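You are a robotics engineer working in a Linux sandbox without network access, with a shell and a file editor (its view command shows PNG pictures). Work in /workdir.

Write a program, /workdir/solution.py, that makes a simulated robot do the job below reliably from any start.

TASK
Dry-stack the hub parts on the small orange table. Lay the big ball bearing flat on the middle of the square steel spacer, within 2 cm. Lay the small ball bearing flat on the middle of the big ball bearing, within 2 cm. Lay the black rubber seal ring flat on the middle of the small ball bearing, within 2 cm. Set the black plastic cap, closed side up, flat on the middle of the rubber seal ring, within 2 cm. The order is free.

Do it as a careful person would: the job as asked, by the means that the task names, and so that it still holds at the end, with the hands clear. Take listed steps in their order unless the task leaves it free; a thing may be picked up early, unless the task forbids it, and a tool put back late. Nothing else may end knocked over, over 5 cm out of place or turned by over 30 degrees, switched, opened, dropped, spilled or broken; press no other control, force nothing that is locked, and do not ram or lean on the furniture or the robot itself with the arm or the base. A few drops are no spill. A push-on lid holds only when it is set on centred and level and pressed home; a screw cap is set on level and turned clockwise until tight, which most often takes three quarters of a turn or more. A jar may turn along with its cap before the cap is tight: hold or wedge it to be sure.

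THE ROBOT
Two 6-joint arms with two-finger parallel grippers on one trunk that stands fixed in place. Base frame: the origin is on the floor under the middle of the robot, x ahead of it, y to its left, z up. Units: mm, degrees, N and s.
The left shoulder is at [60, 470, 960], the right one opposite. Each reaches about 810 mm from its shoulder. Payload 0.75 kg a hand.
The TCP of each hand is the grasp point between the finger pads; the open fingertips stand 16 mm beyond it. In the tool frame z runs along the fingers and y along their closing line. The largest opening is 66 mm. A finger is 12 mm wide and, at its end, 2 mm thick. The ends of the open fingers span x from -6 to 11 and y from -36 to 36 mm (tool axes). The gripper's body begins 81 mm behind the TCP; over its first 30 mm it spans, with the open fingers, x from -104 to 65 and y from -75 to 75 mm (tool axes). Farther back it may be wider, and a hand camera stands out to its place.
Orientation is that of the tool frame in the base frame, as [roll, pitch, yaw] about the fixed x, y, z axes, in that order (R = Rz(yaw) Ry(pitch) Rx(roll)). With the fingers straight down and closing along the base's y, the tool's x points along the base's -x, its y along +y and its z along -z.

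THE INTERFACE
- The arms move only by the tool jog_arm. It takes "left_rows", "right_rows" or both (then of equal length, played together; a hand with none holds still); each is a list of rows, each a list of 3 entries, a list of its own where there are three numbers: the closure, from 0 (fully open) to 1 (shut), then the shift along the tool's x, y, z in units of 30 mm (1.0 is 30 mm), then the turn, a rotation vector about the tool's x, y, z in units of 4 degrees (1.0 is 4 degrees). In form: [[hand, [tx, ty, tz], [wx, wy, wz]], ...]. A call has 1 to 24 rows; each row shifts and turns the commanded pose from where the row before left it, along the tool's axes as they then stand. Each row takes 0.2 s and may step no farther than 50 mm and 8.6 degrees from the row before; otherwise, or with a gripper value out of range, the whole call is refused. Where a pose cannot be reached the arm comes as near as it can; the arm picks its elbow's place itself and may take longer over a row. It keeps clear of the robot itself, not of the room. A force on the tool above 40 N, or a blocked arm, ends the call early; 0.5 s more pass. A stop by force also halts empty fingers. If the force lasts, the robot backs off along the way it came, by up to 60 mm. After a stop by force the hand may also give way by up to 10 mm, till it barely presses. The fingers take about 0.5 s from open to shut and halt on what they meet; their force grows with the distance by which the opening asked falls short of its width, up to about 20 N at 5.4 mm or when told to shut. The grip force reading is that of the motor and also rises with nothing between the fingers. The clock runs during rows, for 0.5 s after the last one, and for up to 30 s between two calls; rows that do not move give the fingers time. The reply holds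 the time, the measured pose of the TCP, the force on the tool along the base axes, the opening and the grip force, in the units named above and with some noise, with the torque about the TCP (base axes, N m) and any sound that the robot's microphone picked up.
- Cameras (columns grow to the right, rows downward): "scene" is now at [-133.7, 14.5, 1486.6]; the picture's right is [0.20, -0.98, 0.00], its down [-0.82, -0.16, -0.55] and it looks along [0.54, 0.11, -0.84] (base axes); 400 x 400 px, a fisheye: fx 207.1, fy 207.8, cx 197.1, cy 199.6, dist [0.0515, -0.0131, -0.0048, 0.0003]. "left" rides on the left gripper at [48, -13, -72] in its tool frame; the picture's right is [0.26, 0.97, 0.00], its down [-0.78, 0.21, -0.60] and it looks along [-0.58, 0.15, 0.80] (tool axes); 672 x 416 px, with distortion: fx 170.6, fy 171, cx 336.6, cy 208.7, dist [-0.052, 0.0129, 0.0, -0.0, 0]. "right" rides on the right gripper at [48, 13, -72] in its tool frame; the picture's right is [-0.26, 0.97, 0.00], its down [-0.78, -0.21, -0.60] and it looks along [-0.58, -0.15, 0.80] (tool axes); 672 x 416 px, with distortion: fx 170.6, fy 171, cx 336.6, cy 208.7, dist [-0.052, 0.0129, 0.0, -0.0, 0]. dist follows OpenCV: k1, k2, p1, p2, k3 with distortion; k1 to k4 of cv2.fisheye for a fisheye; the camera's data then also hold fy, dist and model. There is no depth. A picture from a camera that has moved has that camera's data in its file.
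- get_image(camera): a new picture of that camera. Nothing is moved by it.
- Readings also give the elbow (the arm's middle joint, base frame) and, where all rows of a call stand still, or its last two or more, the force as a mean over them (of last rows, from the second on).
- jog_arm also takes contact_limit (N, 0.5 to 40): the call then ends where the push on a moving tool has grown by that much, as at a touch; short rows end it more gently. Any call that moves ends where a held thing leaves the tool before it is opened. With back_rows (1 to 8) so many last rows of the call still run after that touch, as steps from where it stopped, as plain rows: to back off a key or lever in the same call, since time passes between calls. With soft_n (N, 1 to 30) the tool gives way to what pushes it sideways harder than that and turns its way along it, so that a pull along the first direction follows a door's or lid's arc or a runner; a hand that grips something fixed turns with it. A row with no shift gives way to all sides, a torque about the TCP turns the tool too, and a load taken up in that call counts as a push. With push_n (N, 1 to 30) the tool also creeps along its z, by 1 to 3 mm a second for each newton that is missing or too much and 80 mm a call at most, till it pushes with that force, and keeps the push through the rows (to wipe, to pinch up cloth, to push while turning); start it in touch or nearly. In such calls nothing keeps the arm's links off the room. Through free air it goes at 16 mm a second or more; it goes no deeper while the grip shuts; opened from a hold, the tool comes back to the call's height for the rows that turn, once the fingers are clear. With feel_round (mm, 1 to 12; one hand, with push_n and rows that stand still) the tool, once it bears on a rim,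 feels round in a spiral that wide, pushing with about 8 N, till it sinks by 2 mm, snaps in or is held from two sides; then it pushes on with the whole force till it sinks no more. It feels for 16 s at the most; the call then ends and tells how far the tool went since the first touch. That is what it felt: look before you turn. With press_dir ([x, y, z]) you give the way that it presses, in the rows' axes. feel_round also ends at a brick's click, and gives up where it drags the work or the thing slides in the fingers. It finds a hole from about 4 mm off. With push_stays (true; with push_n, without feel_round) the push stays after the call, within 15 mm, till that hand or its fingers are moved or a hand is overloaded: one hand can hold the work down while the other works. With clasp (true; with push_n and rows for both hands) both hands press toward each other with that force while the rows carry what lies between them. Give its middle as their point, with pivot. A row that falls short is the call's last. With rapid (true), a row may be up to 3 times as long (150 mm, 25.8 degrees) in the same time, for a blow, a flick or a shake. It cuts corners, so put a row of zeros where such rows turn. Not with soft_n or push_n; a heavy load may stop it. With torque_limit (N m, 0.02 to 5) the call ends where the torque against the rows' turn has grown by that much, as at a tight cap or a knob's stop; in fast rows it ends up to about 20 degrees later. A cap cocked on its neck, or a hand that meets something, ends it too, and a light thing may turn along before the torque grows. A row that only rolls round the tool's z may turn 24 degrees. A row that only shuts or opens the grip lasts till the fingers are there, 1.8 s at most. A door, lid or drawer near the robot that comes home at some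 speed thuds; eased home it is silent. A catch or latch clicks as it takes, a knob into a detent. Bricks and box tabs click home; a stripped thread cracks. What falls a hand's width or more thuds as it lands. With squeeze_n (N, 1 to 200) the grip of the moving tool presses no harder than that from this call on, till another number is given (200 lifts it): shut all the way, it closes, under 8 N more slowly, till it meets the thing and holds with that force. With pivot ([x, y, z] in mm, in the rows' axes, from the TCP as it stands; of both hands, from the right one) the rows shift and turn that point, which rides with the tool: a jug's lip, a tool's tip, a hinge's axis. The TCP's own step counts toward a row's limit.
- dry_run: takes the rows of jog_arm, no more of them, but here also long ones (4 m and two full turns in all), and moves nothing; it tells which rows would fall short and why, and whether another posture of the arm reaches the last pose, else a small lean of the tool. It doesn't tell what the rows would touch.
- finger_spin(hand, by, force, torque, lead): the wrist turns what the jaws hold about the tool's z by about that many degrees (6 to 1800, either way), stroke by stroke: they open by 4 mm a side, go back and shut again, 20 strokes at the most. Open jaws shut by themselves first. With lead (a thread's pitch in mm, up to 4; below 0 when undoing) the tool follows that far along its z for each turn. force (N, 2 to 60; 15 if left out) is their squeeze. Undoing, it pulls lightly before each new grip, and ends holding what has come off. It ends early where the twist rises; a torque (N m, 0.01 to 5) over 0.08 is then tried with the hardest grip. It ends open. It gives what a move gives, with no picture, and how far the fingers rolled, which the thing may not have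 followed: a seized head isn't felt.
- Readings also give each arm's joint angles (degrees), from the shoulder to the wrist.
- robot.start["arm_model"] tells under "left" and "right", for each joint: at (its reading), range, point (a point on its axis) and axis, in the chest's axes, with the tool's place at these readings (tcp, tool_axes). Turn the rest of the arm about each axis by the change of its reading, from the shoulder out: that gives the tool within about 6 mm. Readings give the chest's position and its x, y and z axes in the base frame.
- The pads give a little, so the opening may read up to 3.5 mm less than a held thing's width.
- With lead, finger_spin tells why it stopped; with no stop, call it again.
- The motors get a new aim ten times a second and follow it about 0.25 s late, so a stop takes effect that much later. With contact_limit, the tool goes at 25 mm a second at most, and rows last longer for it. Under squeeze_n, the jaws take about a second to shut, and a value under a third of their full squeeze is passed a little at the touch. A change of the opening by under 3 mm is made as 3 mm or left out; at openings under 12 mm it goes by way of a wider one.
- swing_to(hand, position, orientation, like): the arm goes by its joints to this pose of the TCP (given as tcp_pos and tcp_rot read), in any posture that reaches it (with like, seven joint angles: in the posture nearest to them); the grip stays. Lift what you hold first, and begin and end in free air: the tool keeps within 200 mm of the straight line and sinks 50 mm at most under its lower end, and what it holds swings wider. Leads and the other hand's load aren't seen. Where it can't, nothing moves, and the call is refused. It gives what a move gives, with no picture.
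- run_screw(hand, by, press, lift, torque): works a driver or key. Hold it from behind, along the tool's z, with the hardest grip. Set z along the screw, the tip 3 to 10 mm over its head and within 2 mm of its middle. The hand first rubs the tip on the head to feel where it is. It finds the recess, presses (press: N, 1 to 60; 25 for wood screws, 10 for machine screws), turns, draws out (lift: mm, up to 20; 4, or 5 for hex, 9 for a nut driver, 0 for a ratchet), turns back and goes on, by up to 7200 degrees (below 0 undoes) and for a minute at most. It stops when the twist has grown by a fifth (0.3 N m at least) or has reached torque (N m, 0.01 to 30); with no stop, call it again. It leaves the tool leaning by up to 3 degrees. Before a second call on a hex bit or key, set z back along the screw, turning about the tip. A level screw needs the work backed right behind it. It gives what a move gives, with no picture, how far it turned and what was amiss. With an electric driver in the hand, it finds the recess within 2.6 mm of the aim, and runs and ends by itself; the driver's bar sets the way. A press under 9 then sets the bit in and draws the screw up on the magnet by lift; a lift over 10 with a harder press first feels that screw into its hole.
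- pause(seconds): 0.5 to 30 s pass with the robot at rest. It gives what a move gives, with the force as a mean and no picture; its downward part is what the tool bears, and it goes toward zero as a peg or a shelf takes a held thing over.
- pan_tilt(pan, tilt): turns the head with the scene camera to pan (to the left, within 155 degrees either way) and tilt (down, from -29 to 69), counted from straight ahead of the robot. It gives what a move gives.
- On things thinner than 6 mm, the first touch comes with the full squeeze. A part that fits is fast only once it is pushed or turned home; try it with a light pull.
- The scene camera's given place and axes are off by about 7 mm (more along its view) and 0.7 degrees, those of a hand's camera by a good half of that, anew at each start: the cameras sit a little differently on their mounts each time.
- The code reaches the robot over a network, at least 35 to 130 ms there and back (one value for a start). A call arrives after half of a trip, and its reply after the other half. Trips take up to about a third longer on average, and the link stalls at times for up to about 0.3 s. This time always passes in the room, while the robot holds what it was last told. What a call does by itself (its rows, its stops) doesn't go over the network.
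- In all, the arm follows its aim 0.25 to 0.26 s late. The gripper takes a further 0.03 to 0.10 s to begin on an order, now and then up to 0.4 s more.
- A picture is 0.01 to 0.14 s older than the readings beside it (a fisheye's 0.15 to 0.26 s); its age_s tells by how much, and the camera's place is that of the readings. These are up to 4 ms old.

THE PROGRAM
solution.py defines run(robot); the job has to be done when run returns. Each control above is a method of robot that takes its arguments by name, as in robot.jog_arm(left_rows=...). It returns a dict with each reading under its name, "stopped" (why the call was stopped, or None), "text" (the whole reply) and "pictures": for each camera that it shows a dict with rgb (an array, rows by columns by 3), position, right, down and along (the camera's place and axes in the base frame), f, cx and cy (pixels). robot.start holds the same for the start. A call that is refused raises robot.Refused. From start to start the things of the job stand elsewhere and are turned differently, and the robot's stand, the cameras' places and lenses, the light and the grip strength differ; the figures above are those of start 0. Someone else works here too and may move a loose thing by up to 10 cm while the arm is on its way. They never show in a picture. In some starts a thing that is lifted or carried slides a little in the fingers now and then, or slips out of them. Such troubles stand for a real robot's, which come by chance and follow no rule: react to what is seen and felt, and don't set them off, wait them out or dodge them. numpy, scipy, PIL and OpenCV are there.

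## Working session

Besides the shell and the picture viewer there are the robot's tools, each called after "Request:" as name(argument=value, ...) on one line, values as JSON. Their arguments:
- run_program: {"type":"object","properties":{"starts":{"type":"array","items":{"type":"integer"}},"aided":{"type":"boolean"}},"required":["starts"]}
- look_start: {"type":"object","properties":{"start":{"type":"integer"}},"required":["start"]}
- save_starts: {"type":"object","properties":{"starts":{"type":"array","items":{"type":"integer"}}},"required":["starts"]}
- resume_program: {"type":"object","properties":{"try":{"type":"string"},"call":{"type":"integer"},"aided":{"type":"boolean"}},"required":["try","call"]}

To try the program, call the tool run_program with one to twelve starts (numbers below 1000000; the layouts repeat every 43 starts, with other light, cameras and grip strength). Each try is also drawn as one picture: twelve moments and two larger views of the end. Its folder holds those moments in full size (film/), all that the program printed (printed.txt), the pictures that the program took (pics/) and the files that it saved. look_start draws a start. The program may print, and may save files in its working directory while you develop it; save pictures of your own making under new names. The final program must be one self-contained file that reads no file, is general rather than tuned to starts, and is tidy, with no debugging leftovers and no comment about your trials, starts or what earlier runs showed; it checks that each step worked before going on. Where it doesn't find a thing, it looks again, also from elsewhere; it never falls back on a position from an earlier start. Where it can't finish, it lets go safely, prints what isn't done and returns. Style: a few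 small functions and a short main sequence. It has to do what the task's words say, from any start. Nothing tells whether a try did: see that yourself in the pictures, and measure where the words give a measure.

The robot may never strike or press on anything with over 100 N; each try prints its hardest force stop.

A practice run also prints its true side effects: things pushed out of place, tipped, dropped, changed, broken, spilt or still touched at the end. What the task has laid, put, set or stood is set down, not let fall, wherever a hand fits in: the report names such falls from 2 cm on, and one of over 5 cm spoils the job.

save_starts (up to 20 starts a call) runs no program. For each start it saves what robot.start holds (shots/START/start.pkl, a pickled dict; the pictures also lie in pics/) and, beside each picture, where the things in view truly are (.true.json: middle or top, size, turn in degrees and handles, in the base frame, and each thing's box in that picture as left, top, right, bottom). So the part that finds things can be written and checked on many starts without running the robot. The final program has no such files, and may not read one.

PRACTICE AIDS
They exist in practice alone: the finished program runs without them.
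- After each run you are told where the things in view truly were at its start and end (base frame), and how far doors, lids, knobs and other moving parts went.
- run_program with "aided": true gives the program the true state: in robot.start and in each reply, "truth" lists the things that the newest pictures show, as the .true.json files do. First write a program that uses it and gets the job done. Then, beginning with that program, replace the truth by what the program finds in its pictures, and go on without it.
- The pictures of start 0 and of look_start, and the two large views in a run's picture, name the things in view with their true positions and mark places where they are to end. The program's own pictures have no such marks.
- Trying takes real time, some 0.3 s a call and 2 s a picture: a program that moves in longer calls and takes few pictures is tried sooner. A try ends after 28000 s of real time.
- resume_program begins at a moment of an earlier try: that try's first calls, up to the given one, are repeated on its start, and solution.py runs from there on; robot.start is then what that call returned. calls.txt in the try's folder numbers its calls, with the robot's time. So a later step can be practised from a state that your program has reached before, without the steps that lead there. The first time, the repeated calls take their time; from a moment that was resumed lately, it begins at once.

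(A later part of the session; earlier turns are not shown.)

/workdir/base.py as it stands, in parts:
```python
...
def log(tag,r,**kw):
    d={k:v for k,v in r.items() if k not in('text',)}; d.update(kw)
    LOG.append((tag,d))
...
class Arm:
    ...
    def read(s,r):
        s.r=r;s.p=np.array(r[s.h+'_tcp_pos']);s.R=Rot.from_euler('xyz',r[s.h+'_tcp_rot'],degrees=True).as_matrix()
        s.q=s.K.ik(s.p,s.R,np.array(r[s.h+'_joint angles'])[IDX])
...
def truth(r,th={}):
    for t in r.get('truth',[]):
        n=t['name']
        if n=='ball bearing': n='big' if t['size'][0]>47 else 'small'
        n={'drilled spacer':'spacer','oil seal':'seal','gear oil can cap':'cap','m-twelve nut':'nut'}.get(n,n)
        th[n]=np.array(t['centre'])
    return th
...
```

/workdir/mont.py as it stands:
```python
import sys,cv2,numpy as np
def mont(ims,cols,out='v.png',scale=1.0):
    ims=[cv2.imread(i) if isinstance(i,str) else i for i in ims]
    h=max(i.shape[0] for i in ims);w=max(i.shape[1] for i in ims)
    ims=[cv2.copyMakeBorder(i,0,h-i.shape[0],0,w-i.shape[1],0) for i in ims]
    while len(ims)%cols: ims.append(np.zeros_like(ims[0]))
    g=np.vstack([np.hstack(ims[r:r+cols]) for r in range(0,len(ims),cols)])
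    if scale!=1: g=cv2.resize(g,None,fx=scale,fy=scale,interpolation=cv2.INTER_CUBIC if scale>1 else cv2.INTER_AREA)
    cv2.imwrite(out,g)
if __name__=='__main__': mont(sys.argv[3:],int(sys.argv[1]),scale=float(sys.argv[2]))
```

View /workdir/v.png

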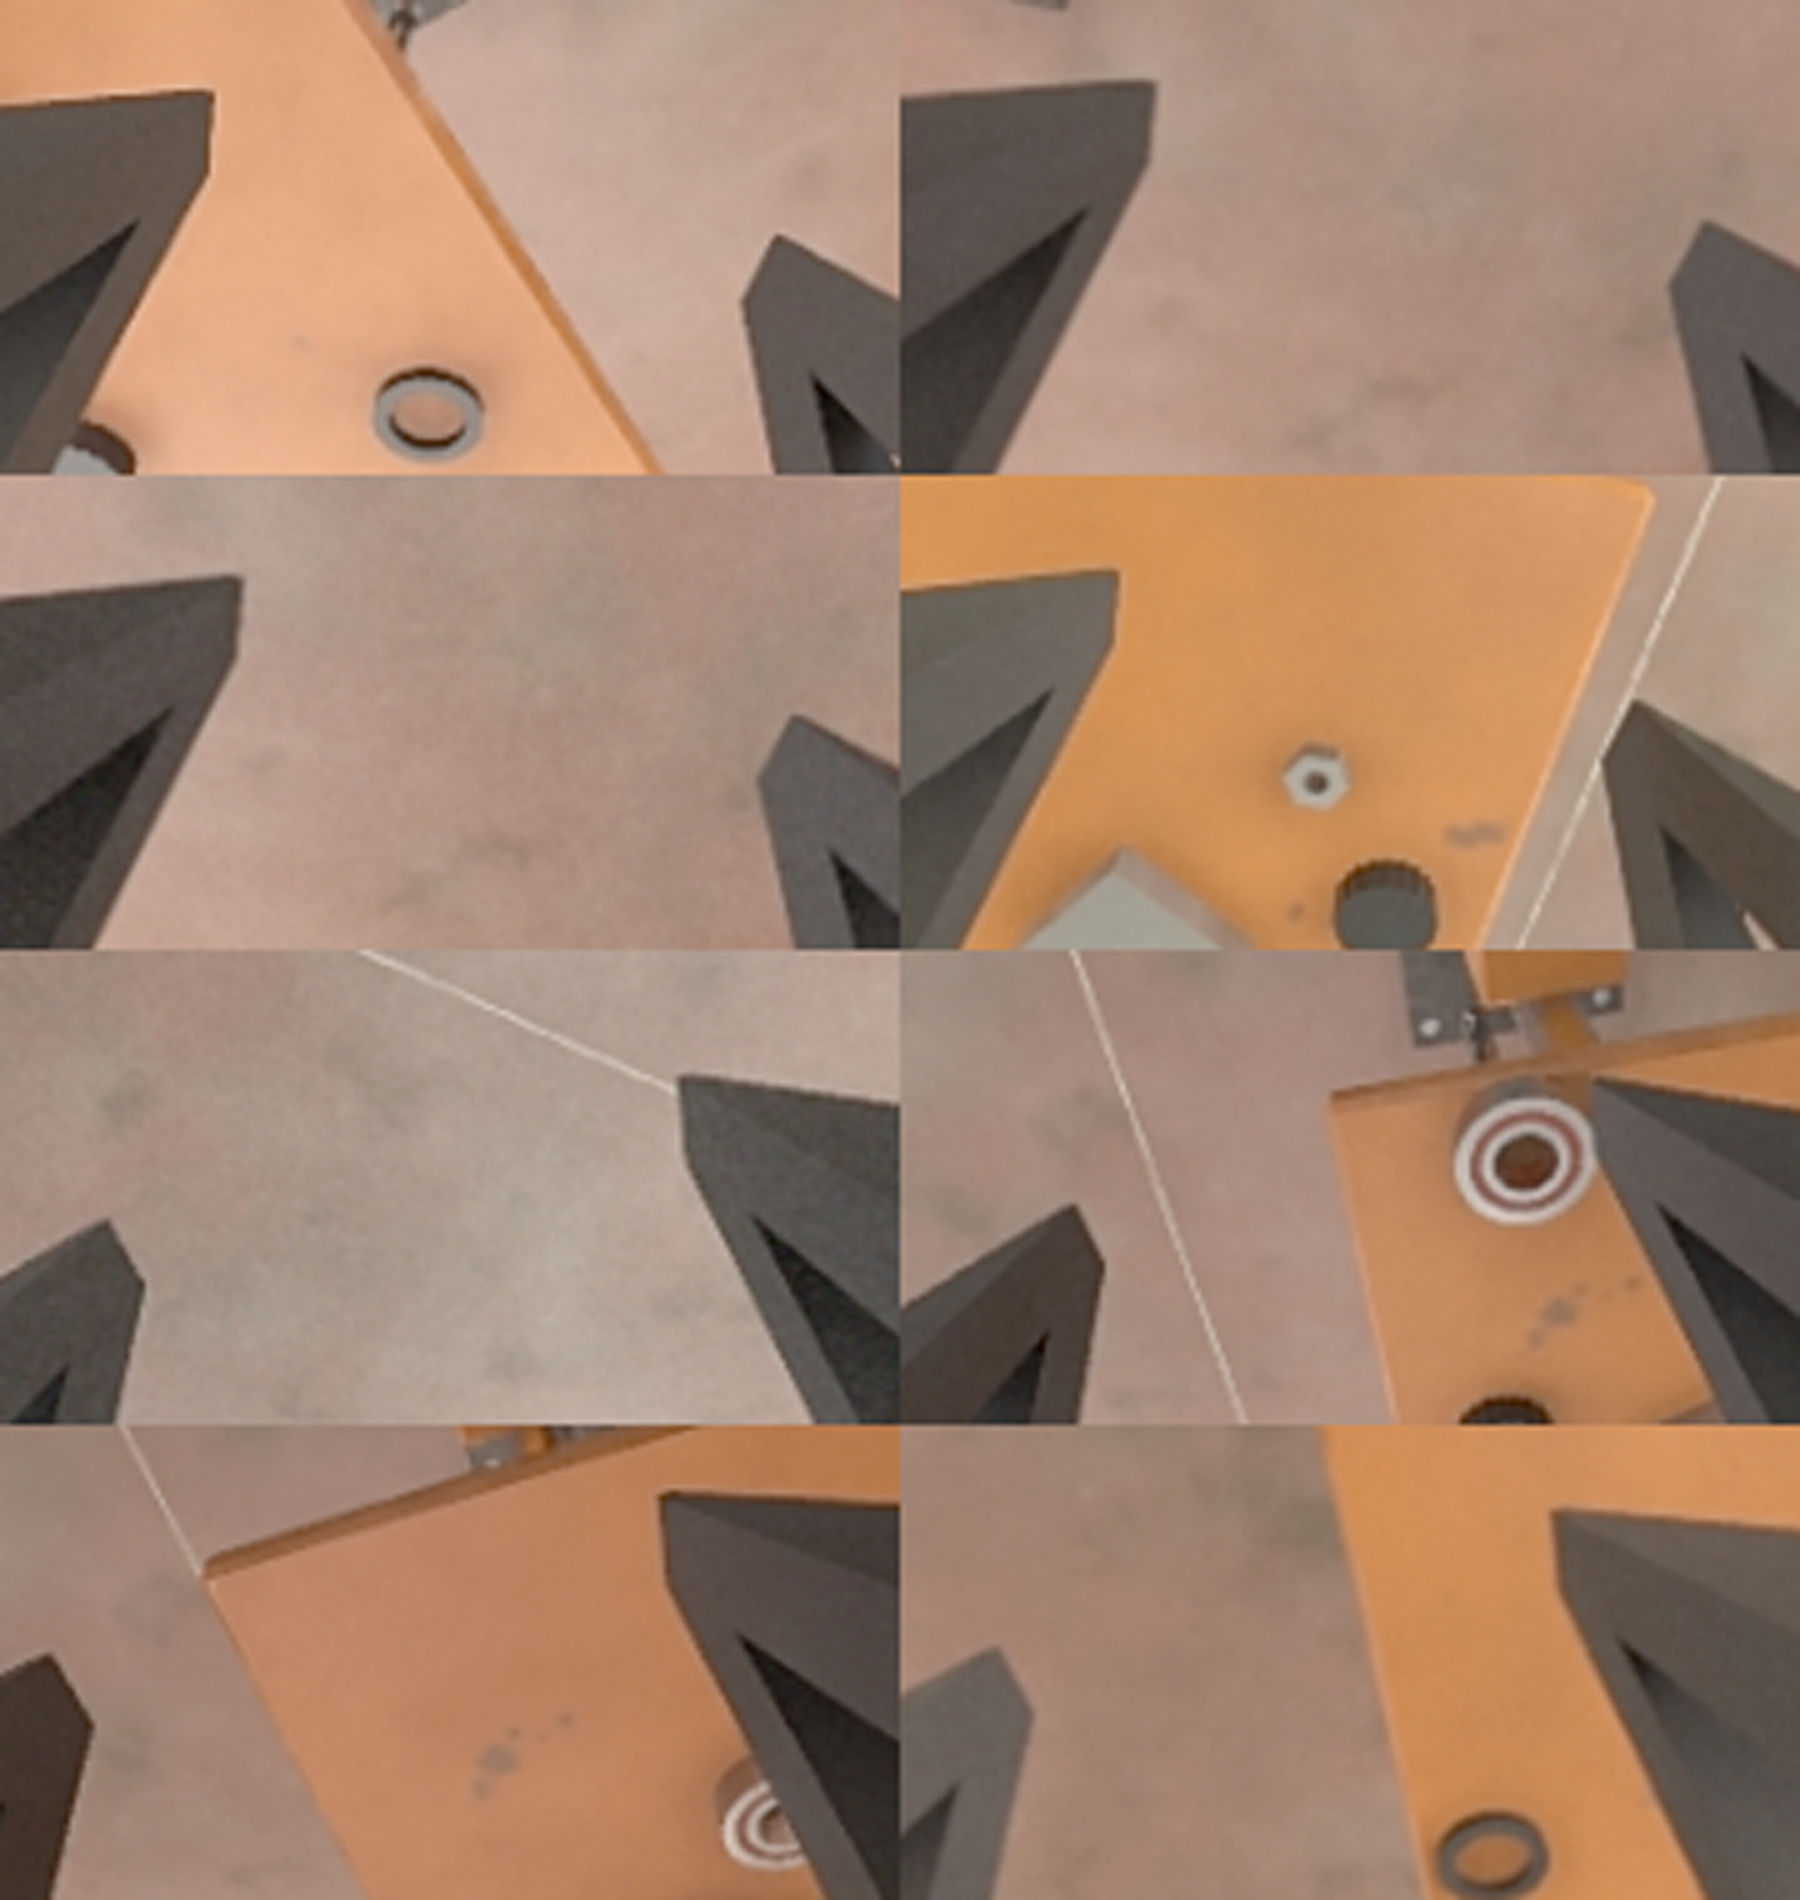

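```bash
cd /workdir; cat > t2.py <<'E'
import pickle,cv2,numpy as np
from scipy.ndimage import map_coordinates,gaussian_filter
from scipy.spatial.transform import Rotation as Rot
np.set_printoptions(precision=2,suppress=True,linewidth=200)
F0=np.array([[[250,160],[282.3,157.7],[281.3,174.5],[265,204]],[[419.5,199.1],[395.3,186.3],[387.9,200.1],[392.5,228]]])
def corners(im,poly,sign):
    g=gaussian_filter(np.log(im[...,0]+10.),.8)
    def pts(poly):
        out=[]
        for a,b in zip(poly[:-1],poly[1:]):
            t=(b-a)/np.linalg.norm(b-a); n=sign*np.array([t[1],-t[0]])
            out.append((a+np.linspace(.15,.85,12)[:,None]*(b-a),n))
        return out
    S=lambda p:map_coordinates(g,[p[...,1],p[...,0]],order=1)
    sh=np.mgrid[-25:26,-25:26].reshape(2,-1).T
    sc=sum(np.tanh((S(p[None]+sh[:,None]+2*n)-S(p[None]+sh[:,None]-2*n))*2).mean(1) for p,n in pts(poly))
    poly=poly+sh[sc.argmax()]
    for it in range(2):
        lines=[];res=0
        for p,n in pts(poly):
            o=np.arange(-3.5,3.6,.1); q=p[:,None]+o[None,:,None]*n
            g=gaussian_filter(im[...,0].astype(float),.8)
            e=p+o[(S(q+.5*n)-S(q-.5*n)).argmax(1)][:,None]*n
            c=e.mean(0);u,s,v=np.linalg.svd(e-c);lines.append((v[1],v[1]@c));res=max(res,s[1]/3.4)
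        cs=[np.linalg.solve([lines[i][0],lines[i+1][0]],[lines[i][1],lines[i+1][1]]) for i in (0,1)]
        pr=lambda p,l:p-(p@l[0]-l[1])*l[0]
        poly=np.array([pr(poly[0],lines[0]),*cs,pr(poly[3],lines[2])])
    return poly,res
D={}
for h in ('left','right'):
    out=[]
    for s in range(46):
        st=pickle.load(open(f'shots/{s}/start.pkl','rb')); p=st['pictures'][h]
        F=F0.copy()
        if h=='right': F[...,0]=673-F[...,0]
        r=[corners(p['rgb'],F[k],(1,-1)[k]*(1 if h=='left' else -1)) for k in (0,1)]
        if max(x[1] for x in r)>.3: continue
        px=np.vstack([x[0] for x in r])
        n=cv2.undistortPoints(px[:,None],np.array([[p['f'],0,p['cx']],[0,p['fy'],p['cy']],[0,0,1]]),p['dist'])[:,0]
        M=Rot.from_euler('xyz',st[h+'_tcp_rot'],degrees=True).as_matrix()
        d=np.c_[n,np.ones(8)]@np.array([p['right'],p['down'],p['along']])@M
        out.append((M.T@(p['position']-st[h+'_tcp_pos']),d/np.linalg.norm(d,axis=1)[:,None]))
    D[h]=out
    X=np.array([o+d*((16-o[2])/d[:,2:]) for o,d in out])
    print(h,len(out));print(np.c_[X.mean(0),X.std(0)])
    w=X[:,5,1]-X[:,1,1]; print(np.sort(abs(w)))
pickle.dump(D,open('tips.pkl','wb'))
E
python3 t2.py
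```

```text
left 27
[[  1.15 -50.14  16.     3.48   3.63   0.  ]
 [  7.62 -32.74  16.     2.75   3.57   0.  ]
 [ -2.84 -32.71  16.     2.52   3.47   0.  ]
 [-27.34 -41.36  16.     4.3    4.46   0.  ]
 [  2.23  53.22  16.     3.57   3.84   0.  ]
 [  7.25  33.76  16.     2.79   3.58   0.  ]
 [ -3.05  33.68  16.     2.79   3.57   0.  ]
 [-24.44  47.95  16.     4.25   4.34   0.  ]]
[56.29 63.15 63.39 63.44 63.48 64.01 64.6  64.93 65.07 65.33 65.48 65.7  66.74 66.95 67.01 67.86 68.1  68.5  68.57 68.6  68.92 69.31 69.68 70.07 70.12 70.12 70.14]
right 33
[[  3.25  49.95  16.     4.12   3.1    0.  ]
 [  9.37  32.76  16.     3.02   3.17   0.  ]
 [ -1.21  32.71  16.     3.26   3.14   0.  ]
 [-24.89  41.17  16.     5.02   3.83   0.  ]
 [  4.3  -54.22  16.     3.86   3.37   0.  ]
 [  9.01 -34.66  16.     3.03   3.22   0.  ]
 [ -1.41 -34.66  16.     3.09   3.19   0.  ]
 [-22.48 -49.15  16.     4.49   3.8    0.  ]]
[58.84 61.51 62.93 63.38 63.48 64.54 64.61 64.75 64.81 64.91 64.92 65.31 66.14 66.36 66.38 67.2  67.68 68.24 68.53 68.95 69.48 69.67 69.76 69.81 69.84 70.12 70.35 71.2  71.3  71.41 72.24 72.99 73.29]
```

```bash
cd /workdir; cat > t3.py <<'E'
import pickle,numpy as np
from scipy.optimize import least_squares
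np.set_printoptions(precision=3,suppress=True,linewidth=200)
D=pickle.load(open('tips.pkl','rb'))
obs=[(o*m,d*m) for h,m in (('left',np.array([1,1,1])),('right',np.array([1,-1,1]))) for o,d in D[h]]
def res(v):
    xa,xb,y,ax,ay,bx,by=v[:7]; r=[]; T=v[7:].reshape(-1,3)
    for (o,d),t in zip(obs,T):
        e=o+t
        for k,s in ((0,-1),(4,1)):
            A=np.array([xa,s*y,16]);B=np.array([xb,s*y,16])
            for P,j,dirn,j2 in ((A,1,np.array([ax,s*ay,-1]),0),(B,2,np.array([bx,s*by,-1]),3)):
                u=(P-e)/np.linalg.norm(P-e); r+=list((u-d[k+j])*170)
                n=np.cross(u,dirn);n/=np.linalg.norm(n); r.append(n@d[k+j2]*170)
    return np.r_[r,T.mean(0)*5]
f=least_squares(res,np.r_[8,-2,33.3,.27,.4,-.27,.14,np.zeros(3*len(obs))],loss='soft_l1',f_scale=.3)
print(f.x[:7],np.median(abs(f.fun)),f.x[7:].reshape(-1,3).std(0),abs(f.x[7:].reshape(-1,3)).max(0))
E
python3 t3.py
python3 - <<'E'
import pickle,cv2,numpy as np
from mont import mont
ims=[]
for s,n in ((2,'big'),(2,'small'),(2,'seal'),(13,'cap'),(13,'spacer'),(7,'big')):
    L=pickle.load(open(f'runs/006_start{s}/log.pkl','rb'))
    r=[r for t,r in L if t=='low '+n][0]
    im=r['pictures'][r['hand']]['rgb'][...,::-1]
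    ims.append((255*(im[70:200,270:400][::-1,::-1]/255.)**.7).astype('uint8'))
mont(ims,3,scale=4)
E
```

```text
[ 8.409 -2.025 33.393  0.17   0.536 -0.356  0.096] 0.16467984340640562 [3.828 2.983 4.443] [ 9.406  6.383 15.561]
```

View /workdir/v.png

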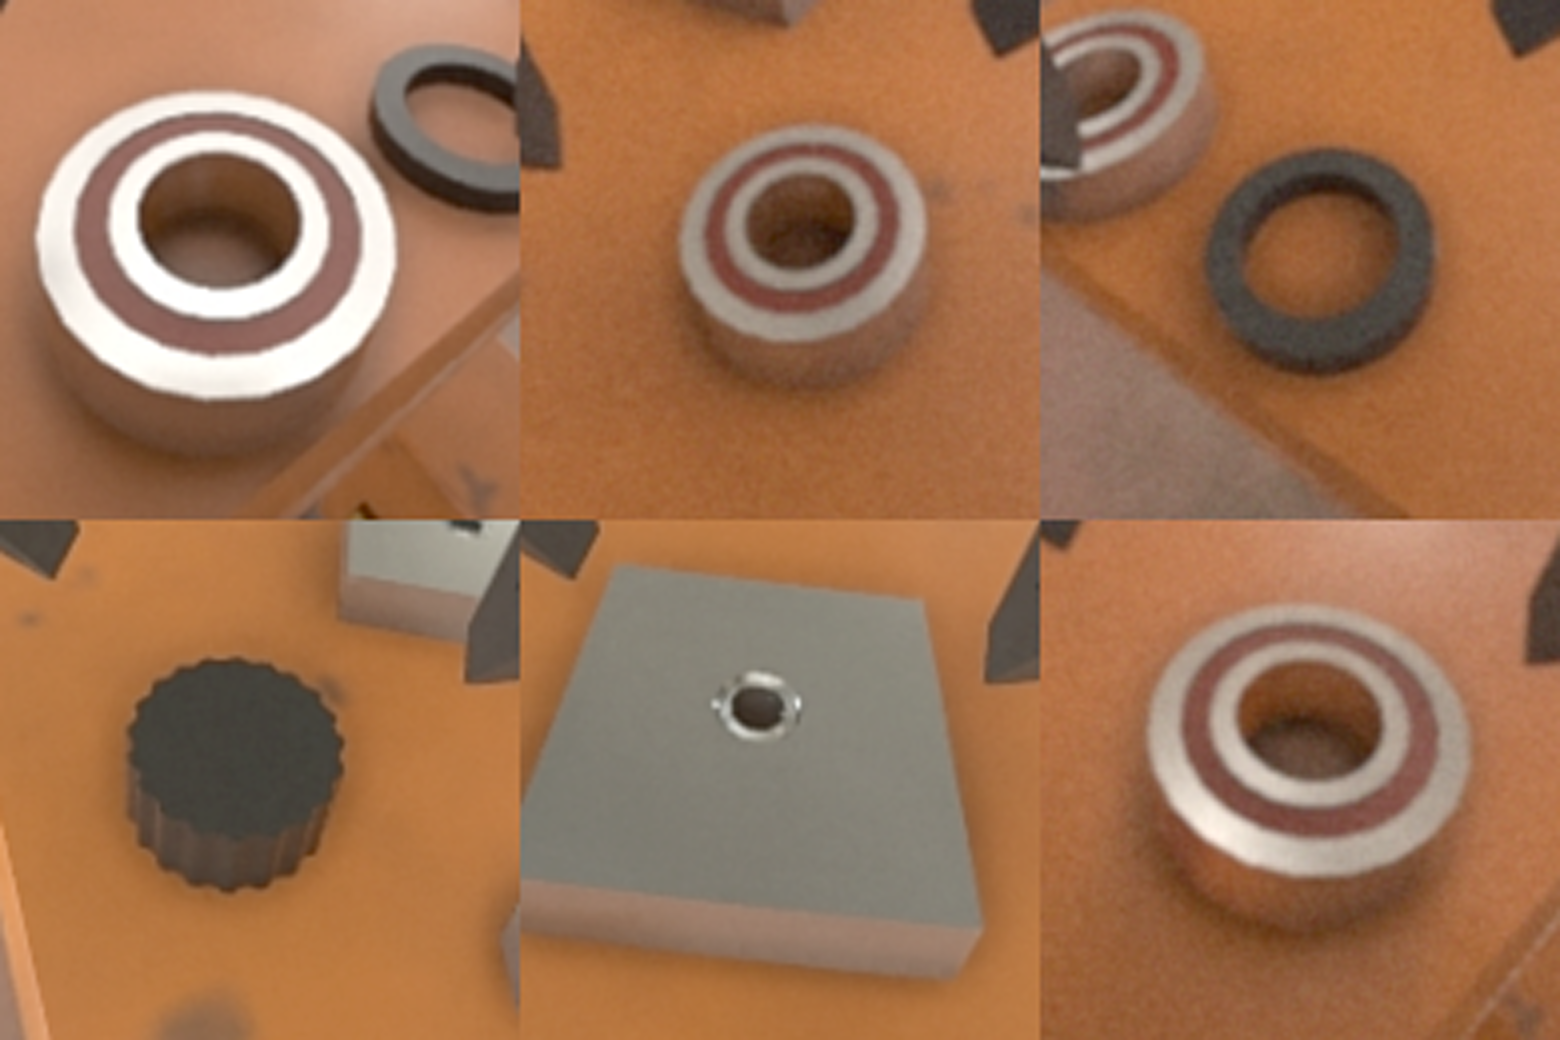

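```bash
cd /workdir; cat > vis.py <<'E'
import cv2
import numpy as np
from scipy.spatial.transform import Rotation

UP = np.array([0.0, 0.0, 1.0])
RADIUS = dict(spacer=33.0, big=26.0, small=21.0, seal=20.0, cap=18.9)
HEIGHT = dict(spacer=16.0, big=16.0, small=16.0, seal=7.0, cap=16.0)
RINGS = dict(big=(26.0, 20.7, 15.9, 11.8), small=(21.0, 16.3, 12.7, 9.2))
SEAL_BORE = 14.0


def turn(vector):
    return Rotation.from_rotvec(vector, degrees=True).as_matrix()


class View:
    """A picture with its camera's place, and the two shades that the parts show in."""

    def __init__(self, picture):
        self.data = picture
        self.eye = np.array(picture["position"], float)
        self.axes = np.array([picture[key] for key in ("right", "down", "along")], float)
        rgb = cv2.GaussianBlur(picture["rgb"].astype(np.float32), (0, 0), 0.7)
        red, blue = rgb[..., 0], rgb[..., 2]
        self.shades = dict(steel=blue - 0.5 * red, black=0.4 * blue - red, level=red + 15)

    def pixels(self, points):
        p = (points - self.eye) @ self.axes.T
        xy = p[..., :2] / np.maximum(p[..., 2:], 1.0)
        r = np.linalg.norm(xy, axis=-1, keepdims=True) + 1e-9
        k = self.data["dist"]
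        if self.data["model"] == "fisheye":
            a = np.arctan(r)
            xy = xy / r * a * np.polyval([*k[::-1], 1], a * a)
        else:
            xy = xy * np.polyval([k[4], k[1], k[0], 1], r * r)
        return xy * [self.data["f"], self.data["fy"]] + [self.data["cx"], self.data["cy"]]

    def sample(self, shade, pixels):
        grid = pixels.reshape(-1, pixels.shape[-2], 2).astype(np.float32)
        parts = [cv2.remap(self.shades[shade], grid[i:i + 30000], None, cv2.INTER_LINEAR, borderMode=cv2.BORDER_REPLICATE)
                 for i in range(0, len(grid), 30000)]
        return np.concatenate(parts).reshape(pixels.shape[:-1])

    def contrast(self, shade, inner, outer):
        level = np.maximum(self.sample("level", inner), self.sample("level", outer))
        return np.tanh((self.sample(shade, inner) - self.sample(shade, outer)) / (0.2 * level))


def circle(radius, z, inward, count=36):
    a = np.linspace(0, 2 * np.pi, count, endpoint=False)
    radial = np.c_[np.cos(a), np.sin(a), 0 * a]
    return np.stack([radial * radius + z * UP, np.cross(UP, radial), -inward * radial], 1)


def line(a, b, inside, count):
    a, b = np.array(a, float), np.array(b, float)
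    return np.array([[a + t * (b - a), (b - a) / np.linalg.norm(b - a), inside] for t in np.linspace(0.1, 0.9, count)])


def outline(name, eye):
    """Rows of (point, tangent, way into the part) on the edges seen from eye, from the part's foot."""
    r, h = RADIUS[name], HEIGHT[name]
    if name == "spacer":
        side = line([r, -r, h], [r, r, h], [-1, 0, 0], 20)
        return np.concatenate([side @ turn(UP * a).T for a in (0, 90, 180, 270)])
    if name in RINGS:
        return np.concatenate([circle(ring, h, (-1) ** i) for i, ring in enumerate(RINGS[name])])
    top, foot = circle(r, h, 1, 60), circle(r, 0, 1, 60)
    near = top[:, 2] @ eye < -r
    edges = [top[~near], foot[near]]
    for i in np.flatnonzero(near != np.roll(near, 1)):
        edges.append(line(foot[i, 0], top[i, 0], top[i, 2], int(h / 3)))
    if name == "seal":
        for z in (0, h):
            rim = circle(SEAL_BORE, z, -1)
            other = eye + (rim[:, 0] - eye) * (h - z - eye[2]) / (z - eye[2])
            edges.append(rim[np.hypot(*other[:, :2].T) < SEAL_BORE])
    return np.concatenate(edges)


def finger_outline():
    edges = []
    for s in (-1, 1):
        a, b = np.array([8.4, 33.4 * s, 16]), np.array([-2.0, 33.4 * s, 16])
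        edges += [line(a, b, [0, s, 0], 8), line(a, a + 14 * np.array([0.17, 0.536 * s, -1]), [-1, 0, 0], 12),
                  line(b, b + 14 * np.array([-0.356, 0.096 * s, -1]), [1, 0, 0], 12)]
    return np.concatenate(edges)


def normals(view, edges):
    at = view.pixels(edges[:, 0])
    along = view.pixels(edges[:, 0] + 0.1 * edges[:, 1]) - at
    across = along[:, ::-1] * [1, -1] / np.linalg.norm(along, axis=1, keepdims=True)
    inward = ((view.pixels(edges[:, 0] + 0.1 * edges[:, 2]) - at) * across).sum(1)
    return at, across * np.sign(inward)[:, None]


def placed(edges, rotation, place):
    edges = edges @ rotation.T
    edges[:, 0] += place
    return edges


def search(view, shade, edges, shifts):
    """How well the edges match at each shift."""
    edges = edges[::2]
    inner, outer = (view.pixels(shifts[:, None] + edges[:, 0] + s * edges[:, 2]) for s in (2, -2))
    return view.contrast(shade, inner, outer).mean(1)


def refine(view, shade, model, start, spread):
    """Draws model(x) onto the picture's edges; gives x and the share of the edges that match."""
    x, free = np.array(start, float), np.eye(len(start))
    for reach in (4, 4, 3, 3, 2, 2, 1.5, 1.5):
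        at, across = normals(view, model(x))
        steps = np.arange(-reach, reach + 0.01, 0.125)
        probe = at[:, None] + steps[:, None] * across[:, None]
        inner, outer = probe + 0.7 * across[:, None], probe - 0.7 * across[:, None]
        rise = view.sample(shade, inner) - view.sample(shade, outer)
        best = rise.argmax(1)
        gap = steps[best]
        weight = np.clip(2 * view.contrast(shade, inner, outer)[np.arange(len(best)), best], 0, 1) * (abs(gap) < reach)
        slope = np.array([((view.pixels(model(x + 0.01 * e)[:, 0]) - at) * across).sum(1) * 100 for e in free]).T
        step = 0 * x
        for _ in range(5):
            w = weight / (1 + ((gap - slope @ step) / (0.25 * reach)) ** 2) ** 2
            step = np.linalg.solve(slope.T * w @ slope + free / np.square(spread), slope.T * w @ gap + (start - x) / np.square(spread))
        x += step
    return x, float(np.mean(weight / (1 + (gap / 0.8) ** 4)))


def grid(*axes):
    return np.stack(np.meshgrid(*axes), -1).reshape(-1, len(axes))


def span(half, step):
    return np.arange(-(half // step), half // step + 1) * step


def shade_of(name):
    return "black" if name in ("seal", "cap") else "steel"


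def fit_part(view, name, guess, tilt, reach=30, depth=20):
    shade, base = shade_of(name), turn([*tilt, 0])
    edges = outline(name, base.T @ (view.eye - guess))
    places = guess + grid(span(reach, 2.5), span(reach, 2.5), span(depth, 6.5))
    yaws = np.arange(0, 90, 7.5) if name == "spacer" else [0]
    if name == "spacer":
        places = guess + grid(span(reach, 3.5), span(reach, 3.5), span(depth, 10))
    scores = np.array([search(view, shade, edges @ (base @ turn(UP * yaw)).T, places) for yaw in yaws])
    i, j = np.unravel_index(scores.argmax(), scores.shape)
    edges = outline(name, base.T @ (view.eye - places[j]))
    model = lambda x: placed(edges, turn([*x[3:5], 0]) @ turn(UP * x[5]), x[:3])
    x, match = refine(view, shade, model, [*places[j], *tilt, yaws[i]], [20, 20, 20, 6, 6, 20 if name == "spacer" else 0.01])
    return x, match, scores.max(), model(x)


def fit_mount(view, tcp, tool):
    edges = placed(finger_outline(), tool, tcp)
    shifts = grid(span(14, 1.5), span(14, 1.5), span(18, 3)) @ view.axes
    at, across = normals(view, edges)
    moved = view.pixels(shifts[:, None] + edges[:, 0])
    start = shifts[view.contrast("black", moved + 2 * across, moved - 2 * across).mean(1).argmax()]
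    x, match = refine(view, "black", lambda x: placed(edges, np.eye(3), x), start, [20] * 3)
    return tool.T @ (view.eye - x - tcp), match
E
cat > t4.py <<'E'
import pickle,time
from vis import *
from base import truth
from mont import mont
np.set_printoptions(precision=1,suppress=True,linewidth=200)
ims=[];ROWS=[]
def draw(v,edges,sz=130,k=3):
    px=v.pixels(edges[:,0]);c=px.mean(0).round().astype(int)
    im=cv2.copyMakeBorder((255*(v.data['rgb'][...,::-1]/255.)**.7).astype('uint8'),sz,sz,sz,sz,0)
    c=np.clip(c,0,[671,415]);o=c-sz//2
    im=cv2.resize(im[o[1]+sz:o[1]+2*sz,o[0]+sz:o[0]+2*sz],None,fx=k,fy=k,interpolation=cv2.INTER_CUBIC)
    for p in px: cv2.circle(im,tuple(np.clip(((p-o+.5)*k-.5),-1e4,1e4).round().astype(int)),1,(0,255,0),-1)
    return im[::-1,::-1].copy()
if __name__=='__main__':
 for s in (0,2,7,13,15,18):
    L=pickle.load(open(f'runs/006_start{s}/log.pkl','rb')); th={};M={}
    for t,r in L:
        truth(r,th)
        if not t.startswith(('hover','low')): continue
        n=t.split()[1];h=r['hand'];v=View(r['pictures'][h])
        p=np.array(r[h+'_tcp_pos']);R=Rotation.from_euler('xyz',r[h+'_tcp_rot'],degrees=True).as_matrix()
        m,q=fit_mount(v,p,R); M.setdefault(h,m)
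        v.eye=p+R@M[h]
        c=th[n]*[1,1,0]+[0,0,985];t0=time.time()
        x,match,sc,e=fit_part(v,n,c,(0,0))
        az=np.arctan2(R[1,2],R[0,2]);Z=turn(UP*np.degrees(az))
        print(s,h[0],t.ljust(12),f'tilt{np.degrees(np.arccos(-R[2,2])):.0f}',m-M[h],f'{q:.2f} | {sc:.2f} {match:.2f}',Z.T@(x[:3]-c),Z.T@[*x[3:5],0],f'{time.time()-t0:.1f}')
        ims.append(draw(v,e,k=2))
 mont(ims[:48],8)
E
python3 t4.py
```

```text
Traceback (most recent call last):
  File "/workdir/t4.py", line 21, in <module>
    p=np.array(r[h+'_tcp_pos']);R=Rotation.from_euler('xyz',r[h+'_tcp_rot'],degrees=True).as_matrix()
               ~^^^^^^^^^^^^^^
KeyError: 'left_tcp_pos'
```

```bash
cd /workdir; python3 - <<'E'
s=open('t4.py').read()
s=s.replace("        truth(r,th)\n","        truth(r,th)\n        if 'clock' in r and 'left_tcp_pos' in r: last=r\n").replace("r[h+'_tcp_pos']","last[h+'_tcp_pos']").replace("r[h+'_tcp_rot']","last[h+'_tcp_rot']")
open('t4.py','w').write(s)
E
python3 t4.py
```

```text
0 l hover spacer tilt21 [0. 0. 0.] 0.86 | 0.94 1.00 [-6.3  7.4 -2. ] [-0.1  2.6  0. ] 0.1
0 l low spacer   tilt21 [ 0.  -0.2 -0. ] 0.86 | 0.79 1.00 [-5.   7.2 -2.4] [0.2 2.5 0. ] 0.1
0 l hover big    tilt22 [ 0.1 -0.2  0.1] 0.85 | 0.97 0.92 [-9.4  8.4 -0.7] [-0.2  2.3  0. ] 0.1
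0 l low big      tilt22 [-0.2 -0.2 -0.7] 0.82 | 0.94 0.88 [-7.4  8.2 -1.3] [-0.5  2.1  0. ] 0.1
0 l hover seal   tilt22 [  6.4  -5.8 -11. ] 0.50 | 0.93 0.95 [-8.6  4.5  3.3] [-0.1  2.8  0. ] 0.0
0 l low seal     tilt22 [ 0.  -0.1 -0.1] 0.81 | 0.96 0.97 [-7.2  4.6  1.7] [-0.1  2.7  0. ] 0.0
0 l hover cap    tilt31 [ 0.  -0.1  0. ] 0.88 | 0.97 0.82 [-7.7  6.3  0.2] [-0.8  1.7  0. ] 0.0
0 l low cap      tilt30 [-0.  -0.2  0. ] 0.89 | 0.97 0.81 [-6.5  5.7 -1.5] [-1.2  2.7  0. ] 0.0
0 r hover spacer tilt26 [0. 0. 0.] 0.73 | 0.82 1.00 [ -8.7 -11.7  -4.1] [-1.2  3.1  0. ] 0.1
0 r low spacer   tilt26 [-0.  -0.3 -0.1] 0.83 | 0.80 0.72 [-11.6 -11.7  -2.4] [-0.2 -1.6  0. ] 0.1
0 r hover small  tilt22 [-0.1 -0.2 -0.1] 0.84 | 0.96 0.80 [-9.6 -7.2  0.7] [-0.3  2.2  0. ] 0.1
0 r low small    tilt22 [-0. -0. -0.] 0.86 | 0.97 0.77 [-8.5 -7.1 -0.1] [-0.5  2.6  0. ] 0.1
2 l hover spacer tilt47 [0. 0. 0.] 0.98 | 0.80 0.79 [-0.8  0.9  1. ] [ 0.5 -0.1  0. ] 0.1
2 l low spacer   tilt46 [-0.1  0.1  0.1] 0.98 | 0.86 0.99 [-1.   0.6  0.6] [ 0.4 -0.3  0. ] 0.1
2 l hover big    tilt22 [-0.1  0.   0.2] 0.98 | 0.97 0.94 [-1.1 -0.4  2.7] [-0.1  0.   0. ] 0.1
2 l low big      tilt22 [-0.1 -0.1  0. ] 0.93 | 0.96 0.90 [-1.2 -0.2  2.1] [-0.1 -0.2  0. ] 0.1
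2 r hover spacer tilt29 [0. 0. 0.] 0.96 | 0.85 0.99 [ 1.  -3.7  1.9] [-5.1 -0.3  0. ] 0.1
2 r low spacer   tilt29 [-0.1  0.  -0. ] 0.98 | 0.76 0.85 [-1.7 -0.6  3.1] [-2.5 -1.7  0. ] 0.1
2 r hover small  tilt23 [-0.1 -0.1  0.1] 0.97 | 0.92 0.95 [ 0.7 -4.5  5.1] [-3.9 -0.3  0. ] 0.1
2 r low small    tilt22 [-0.1 -0.  -0. ] 0.97 | 0.83 0.86 [-0.4 -1.2  5. ] [-4.5 -0.1  0. ] 0.1
2 r hover seal   tilt22 [-0.1  0.1 -0. ] 0.91 | 0.97 0.96 [ 0.9 -3.1  5.8] [-3.7 -0.8  0. ] 0.0
2 r low seal     tilt22 [ 0.  0. -0.] 0.94 | 0.98 0.98 [ 0.4 -0.4  4.2] [-4.3 -1.5  0. ] 0.0
2 r hover cap    tilt28 [-0.1  0.  -0.1] 0.98 | 0.97 0.86 [-0.6 -3.7  3.9] [-1.7 -0.4  0. ] 0.0
2 r low cap      tilt28 [-0.   0.  -0.1] 0.96 | 0.98 0.81 [-1.1 -0.8  3.5] [-2.4  0.   0. ] 0.0
7 l hover spacer tilt49 [0. 0. 0.] 0.95 | 0.84 0.89 [ 1.9 -4.3  8.9] [-1.4 -1.5  0. ] 0.1
7 l low spacer   tilt47 [ 0.1  0.1 -0.1] 0.88 | 0.46 0.51 [11.4 -2.3 -0.9] [-1.3 -1.9  0. ] 0.1
7 l hover big    tilt23 [ 0.3 -0.1 -0.5] 0.97 | 0.92 0.99 [ 5.2 -7.6  5.1] [-1.1 -2.   0. ] 0.1
7 l low big      tilt23 [ 0.2 -0.1 -0.4] 0.99 | 0.87 0.96 [ 3.8 -6.7  5. ] [-1.7 -1.9  0. ] 0.1
7 l hover seal   tilt28 [ 0.2 -0.  -0.5] 1.00 | 0.94 0.90 [ 1.1 -5.1  9.9] [-0.9 -1.8  0. ] 0.0
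7 l low seal     tilt28 [ 0.2 -0.2 -0.5] 1.00 | 0.92 0.92 [-0.  -4.   7.9] [-1.2 -1.9  0. ] 0.0
7 r hover small  tilt22 [0. 0. 0.] 0.88 | 0.81 0.83 [-1.5 12.9 10.7] [ 4.5 -1.5  0. ] 0.1
7 r low small    tilt21 [-0.1  0.2 -0. ] 0.99 | 0.83 0.81 [-3.1  8.8  9.5] [ 5.2 -1.5  0. ] 0.1
7 r hover cap    tilt42 [-0.1 -0.  -0. ] 0.99 | 0.98 0.68 [-2.5  8.2 11.2] [ 2.5 -1.   0. ] 0.0
7 r low cap      tilt41 [-0.1 -0.   0.1] 0.96 | 0.96 0.69 [-3.5  3.5  9.1] [ 4.8 -0.2  0. ] 0.0
13 l hover spacer tilt21 [0. 0. 0.] 0.99 | 0.84 0.84 [-4.  -0.3  1.3] [ 1.  -5.6  0. ] 0.1
13 l low spacer   tilt21 [-0. -0. -0.] 0.99 | 0.81 0.87 [-0.9 -0.1 -0.8] [0.5 1.1 0. ] 0.1
13 l hover small  tilt51 [0.  0.1 0. ] 0.97 | 0.89 0.72 [-5.1 -4.   1.3] [-0.2  0.9  0. ] 0.1
13 l low small    tilt51 [0.1 0.1 0.1] 0.97 | 0.76 0.83 [-4.7 -4.  -0.4] [-0.2  1.1  0. ] 0.1
13 l hover cap    tilt23 [0.1 0.1 0. ] 0.98 | 0.99 0.94 [-2.9  0.9  2.9] [0.6 0.2 0. ] 0.0
13 l low cap      tilt22 [ 0.   0.1 -0. ] 0.99 | 0.99 0.91 [-3.   0.1  2.6] [0.7 1.5 0. ] 0.0
13 r hover spacer tilt47 [0. 0. 0.] 0.99 | 0.78 0.87 [1.3 4.  1.5] [ 0.7 -0.5  0. ] 0.1
13 r low spacer   tilt46 [-0.2 -0.1 -0.1] 0.98 | 0.87 1.00 [0.3 3.  1.2] [ 0.7 -0.5  0. ] 0.1
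13 r hover big    tilt49 [-0.4 -0.1  0.1] 0.99 | 0.92 0.85 [-0.5  4.4  4.3] [ 0.9 -0.3  0. ] 0.1
13 r low big      tilt48 [-0.4  0.1  0. ] 0.96 | 0.72 0.91 [-1.5  3.1  3. ] [ 0.9 -0.6  0. ] 0.1
13 r hover seal   tilt22 [-0.3  0.1  0.1] 0.99 | 0.98 0.99 [-0.5  3.   6.2] [-0.  -1.4  0. ] 0.0
13 r low seal     tilt22 [-0.2 -0.   0.1] 0.96 | 0.98 0.99 [-1.3  2.7  4.7] [ 0.2 -0.9  0. ] 0.0
15 l hover big    tilt21 [0. 0. 0.] 0.98 | 0.96 0.93 [-3.4 -2.3  5. ] [-2.2 -0.7  0. ] 0.1
15 l low big      tilt21 [-0.  -0.1 -0.1] 0.99 | 0.88 0.84 [-4.1 -0.8  5.5] [-2.7 -0.2  0. ] 0.1
15 l hover seal   tilt24 [ 0.  -0.  -0.1] 0.99 | 0.96 0.98 [-4.9 -1.6  8.4] [-2.3  0.3  0. ] 0.0
15 l low seal     tilt23 [ 0.1  0.  -0. ] 0.99 | 0.97 0.97 [-4.9 -0.2  6.8] [-2.4 -0.2  0. ] 0.0
15 r hover small  tilt22 [0. 0. 0.] 0.75 | 0.80 0.77 [-4.   8.  11.4] [ 1.3 -0.9  0. ] 0.1
15 r low small    tilt21 [ 0.2 -0.2  1. ] 0.86 | 0.87 0.76 [-4.9  5.1  9.4] [ 2.4 -0.9  0. ] 0.1
15 r hover cap    tilt27 [ 0.2 -0.1  0.9] 0.85 | 0.98 0.75 [-4.1  5.5 10.9] [ 2.4 -0.8  0. ] 0.0
15 r low cap      tilt25 [ 0.3 -0.   0.8] 0.86 | 0.99 0.78 [-4.2  2.6  8. ] [ 1.  -1.3  0. ] 0.0
18 l hover spacer tilt22 [0. 0. 0.] 0.99 | 0.76 1.00 [ 0.  14.1 -5.8] [7.9 1.3 0. ] 0.1
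18 l low spacer   tilt21 [-0.1  0.  -0. ] 1.00 | 0.71 1.00 [ 0.6  7.7 -6.8] [8.2 1.3 0. ] 0.1
18 l hover big    tilt22 [-0.1  0.1 -0. ] 0.99 | 0.96 0.97 [-0.7 16.9 -3.3] [7.5 1.1 0. ] 0.1
18 l low big      tilt22 [-0.1  0.1 -0.1] 0.99 | 0.92 0.94 [-0.3  9.5 -3.5] [8.3 1.2 0. ] 0.1
18 l hover seal   tilt39 [-0.   0.1 -0. ] 1.00 | 0.95 0.93 [-3.3  4.8 -3.3] [7.2 1.1 0. ] 0.0
18 l low seal     tilt40 [-0.1  0.  -0.1] 1.00 | 0.96 0.95 [-3.1 -2.  -5.8] [8.4 1.1 0. ] 0.0
18 l hover cap    tilt47 [-0.1  0.1 -0.1] 0.99 | 0.84 0.53 [-2.   3.5 -6.7] [2.9 0.4 0. ] 0.0
18 l low cap      tilt46 [-0.  -0.1  0. ] 1.00 | 0.94 0.68 [-1.9 -4.4 -8.9] [6.5 1.8 0. ] 0.0
18 r hover spacer tilt22 [0. 0. 0.] 0.98 | 0.92 0.99 [-4.2 -2.  -0. ] [-0.4  1.3  0. ] 0.1
18 r low spacer   tilt21 [ 0.   0.  -0.1] 0.99 | 0.92 0.97 [-3.4 -1.6 -0.2] [-0.2  1.3  0. ] 0.1
18 r hover small  tilt22 [-0.  -0.  -0.1] 0.99 | 0.88 0.78 [-6.  -1.1  4.3] [-0.3  1.   0. ] 0.1
18 r low small    tilt22 [0.  0.1 0. ] 0.99 | 0.93 0.73 [-5.7 -1.5  3.7] [-0.2  2.   0. ] 0.1
```

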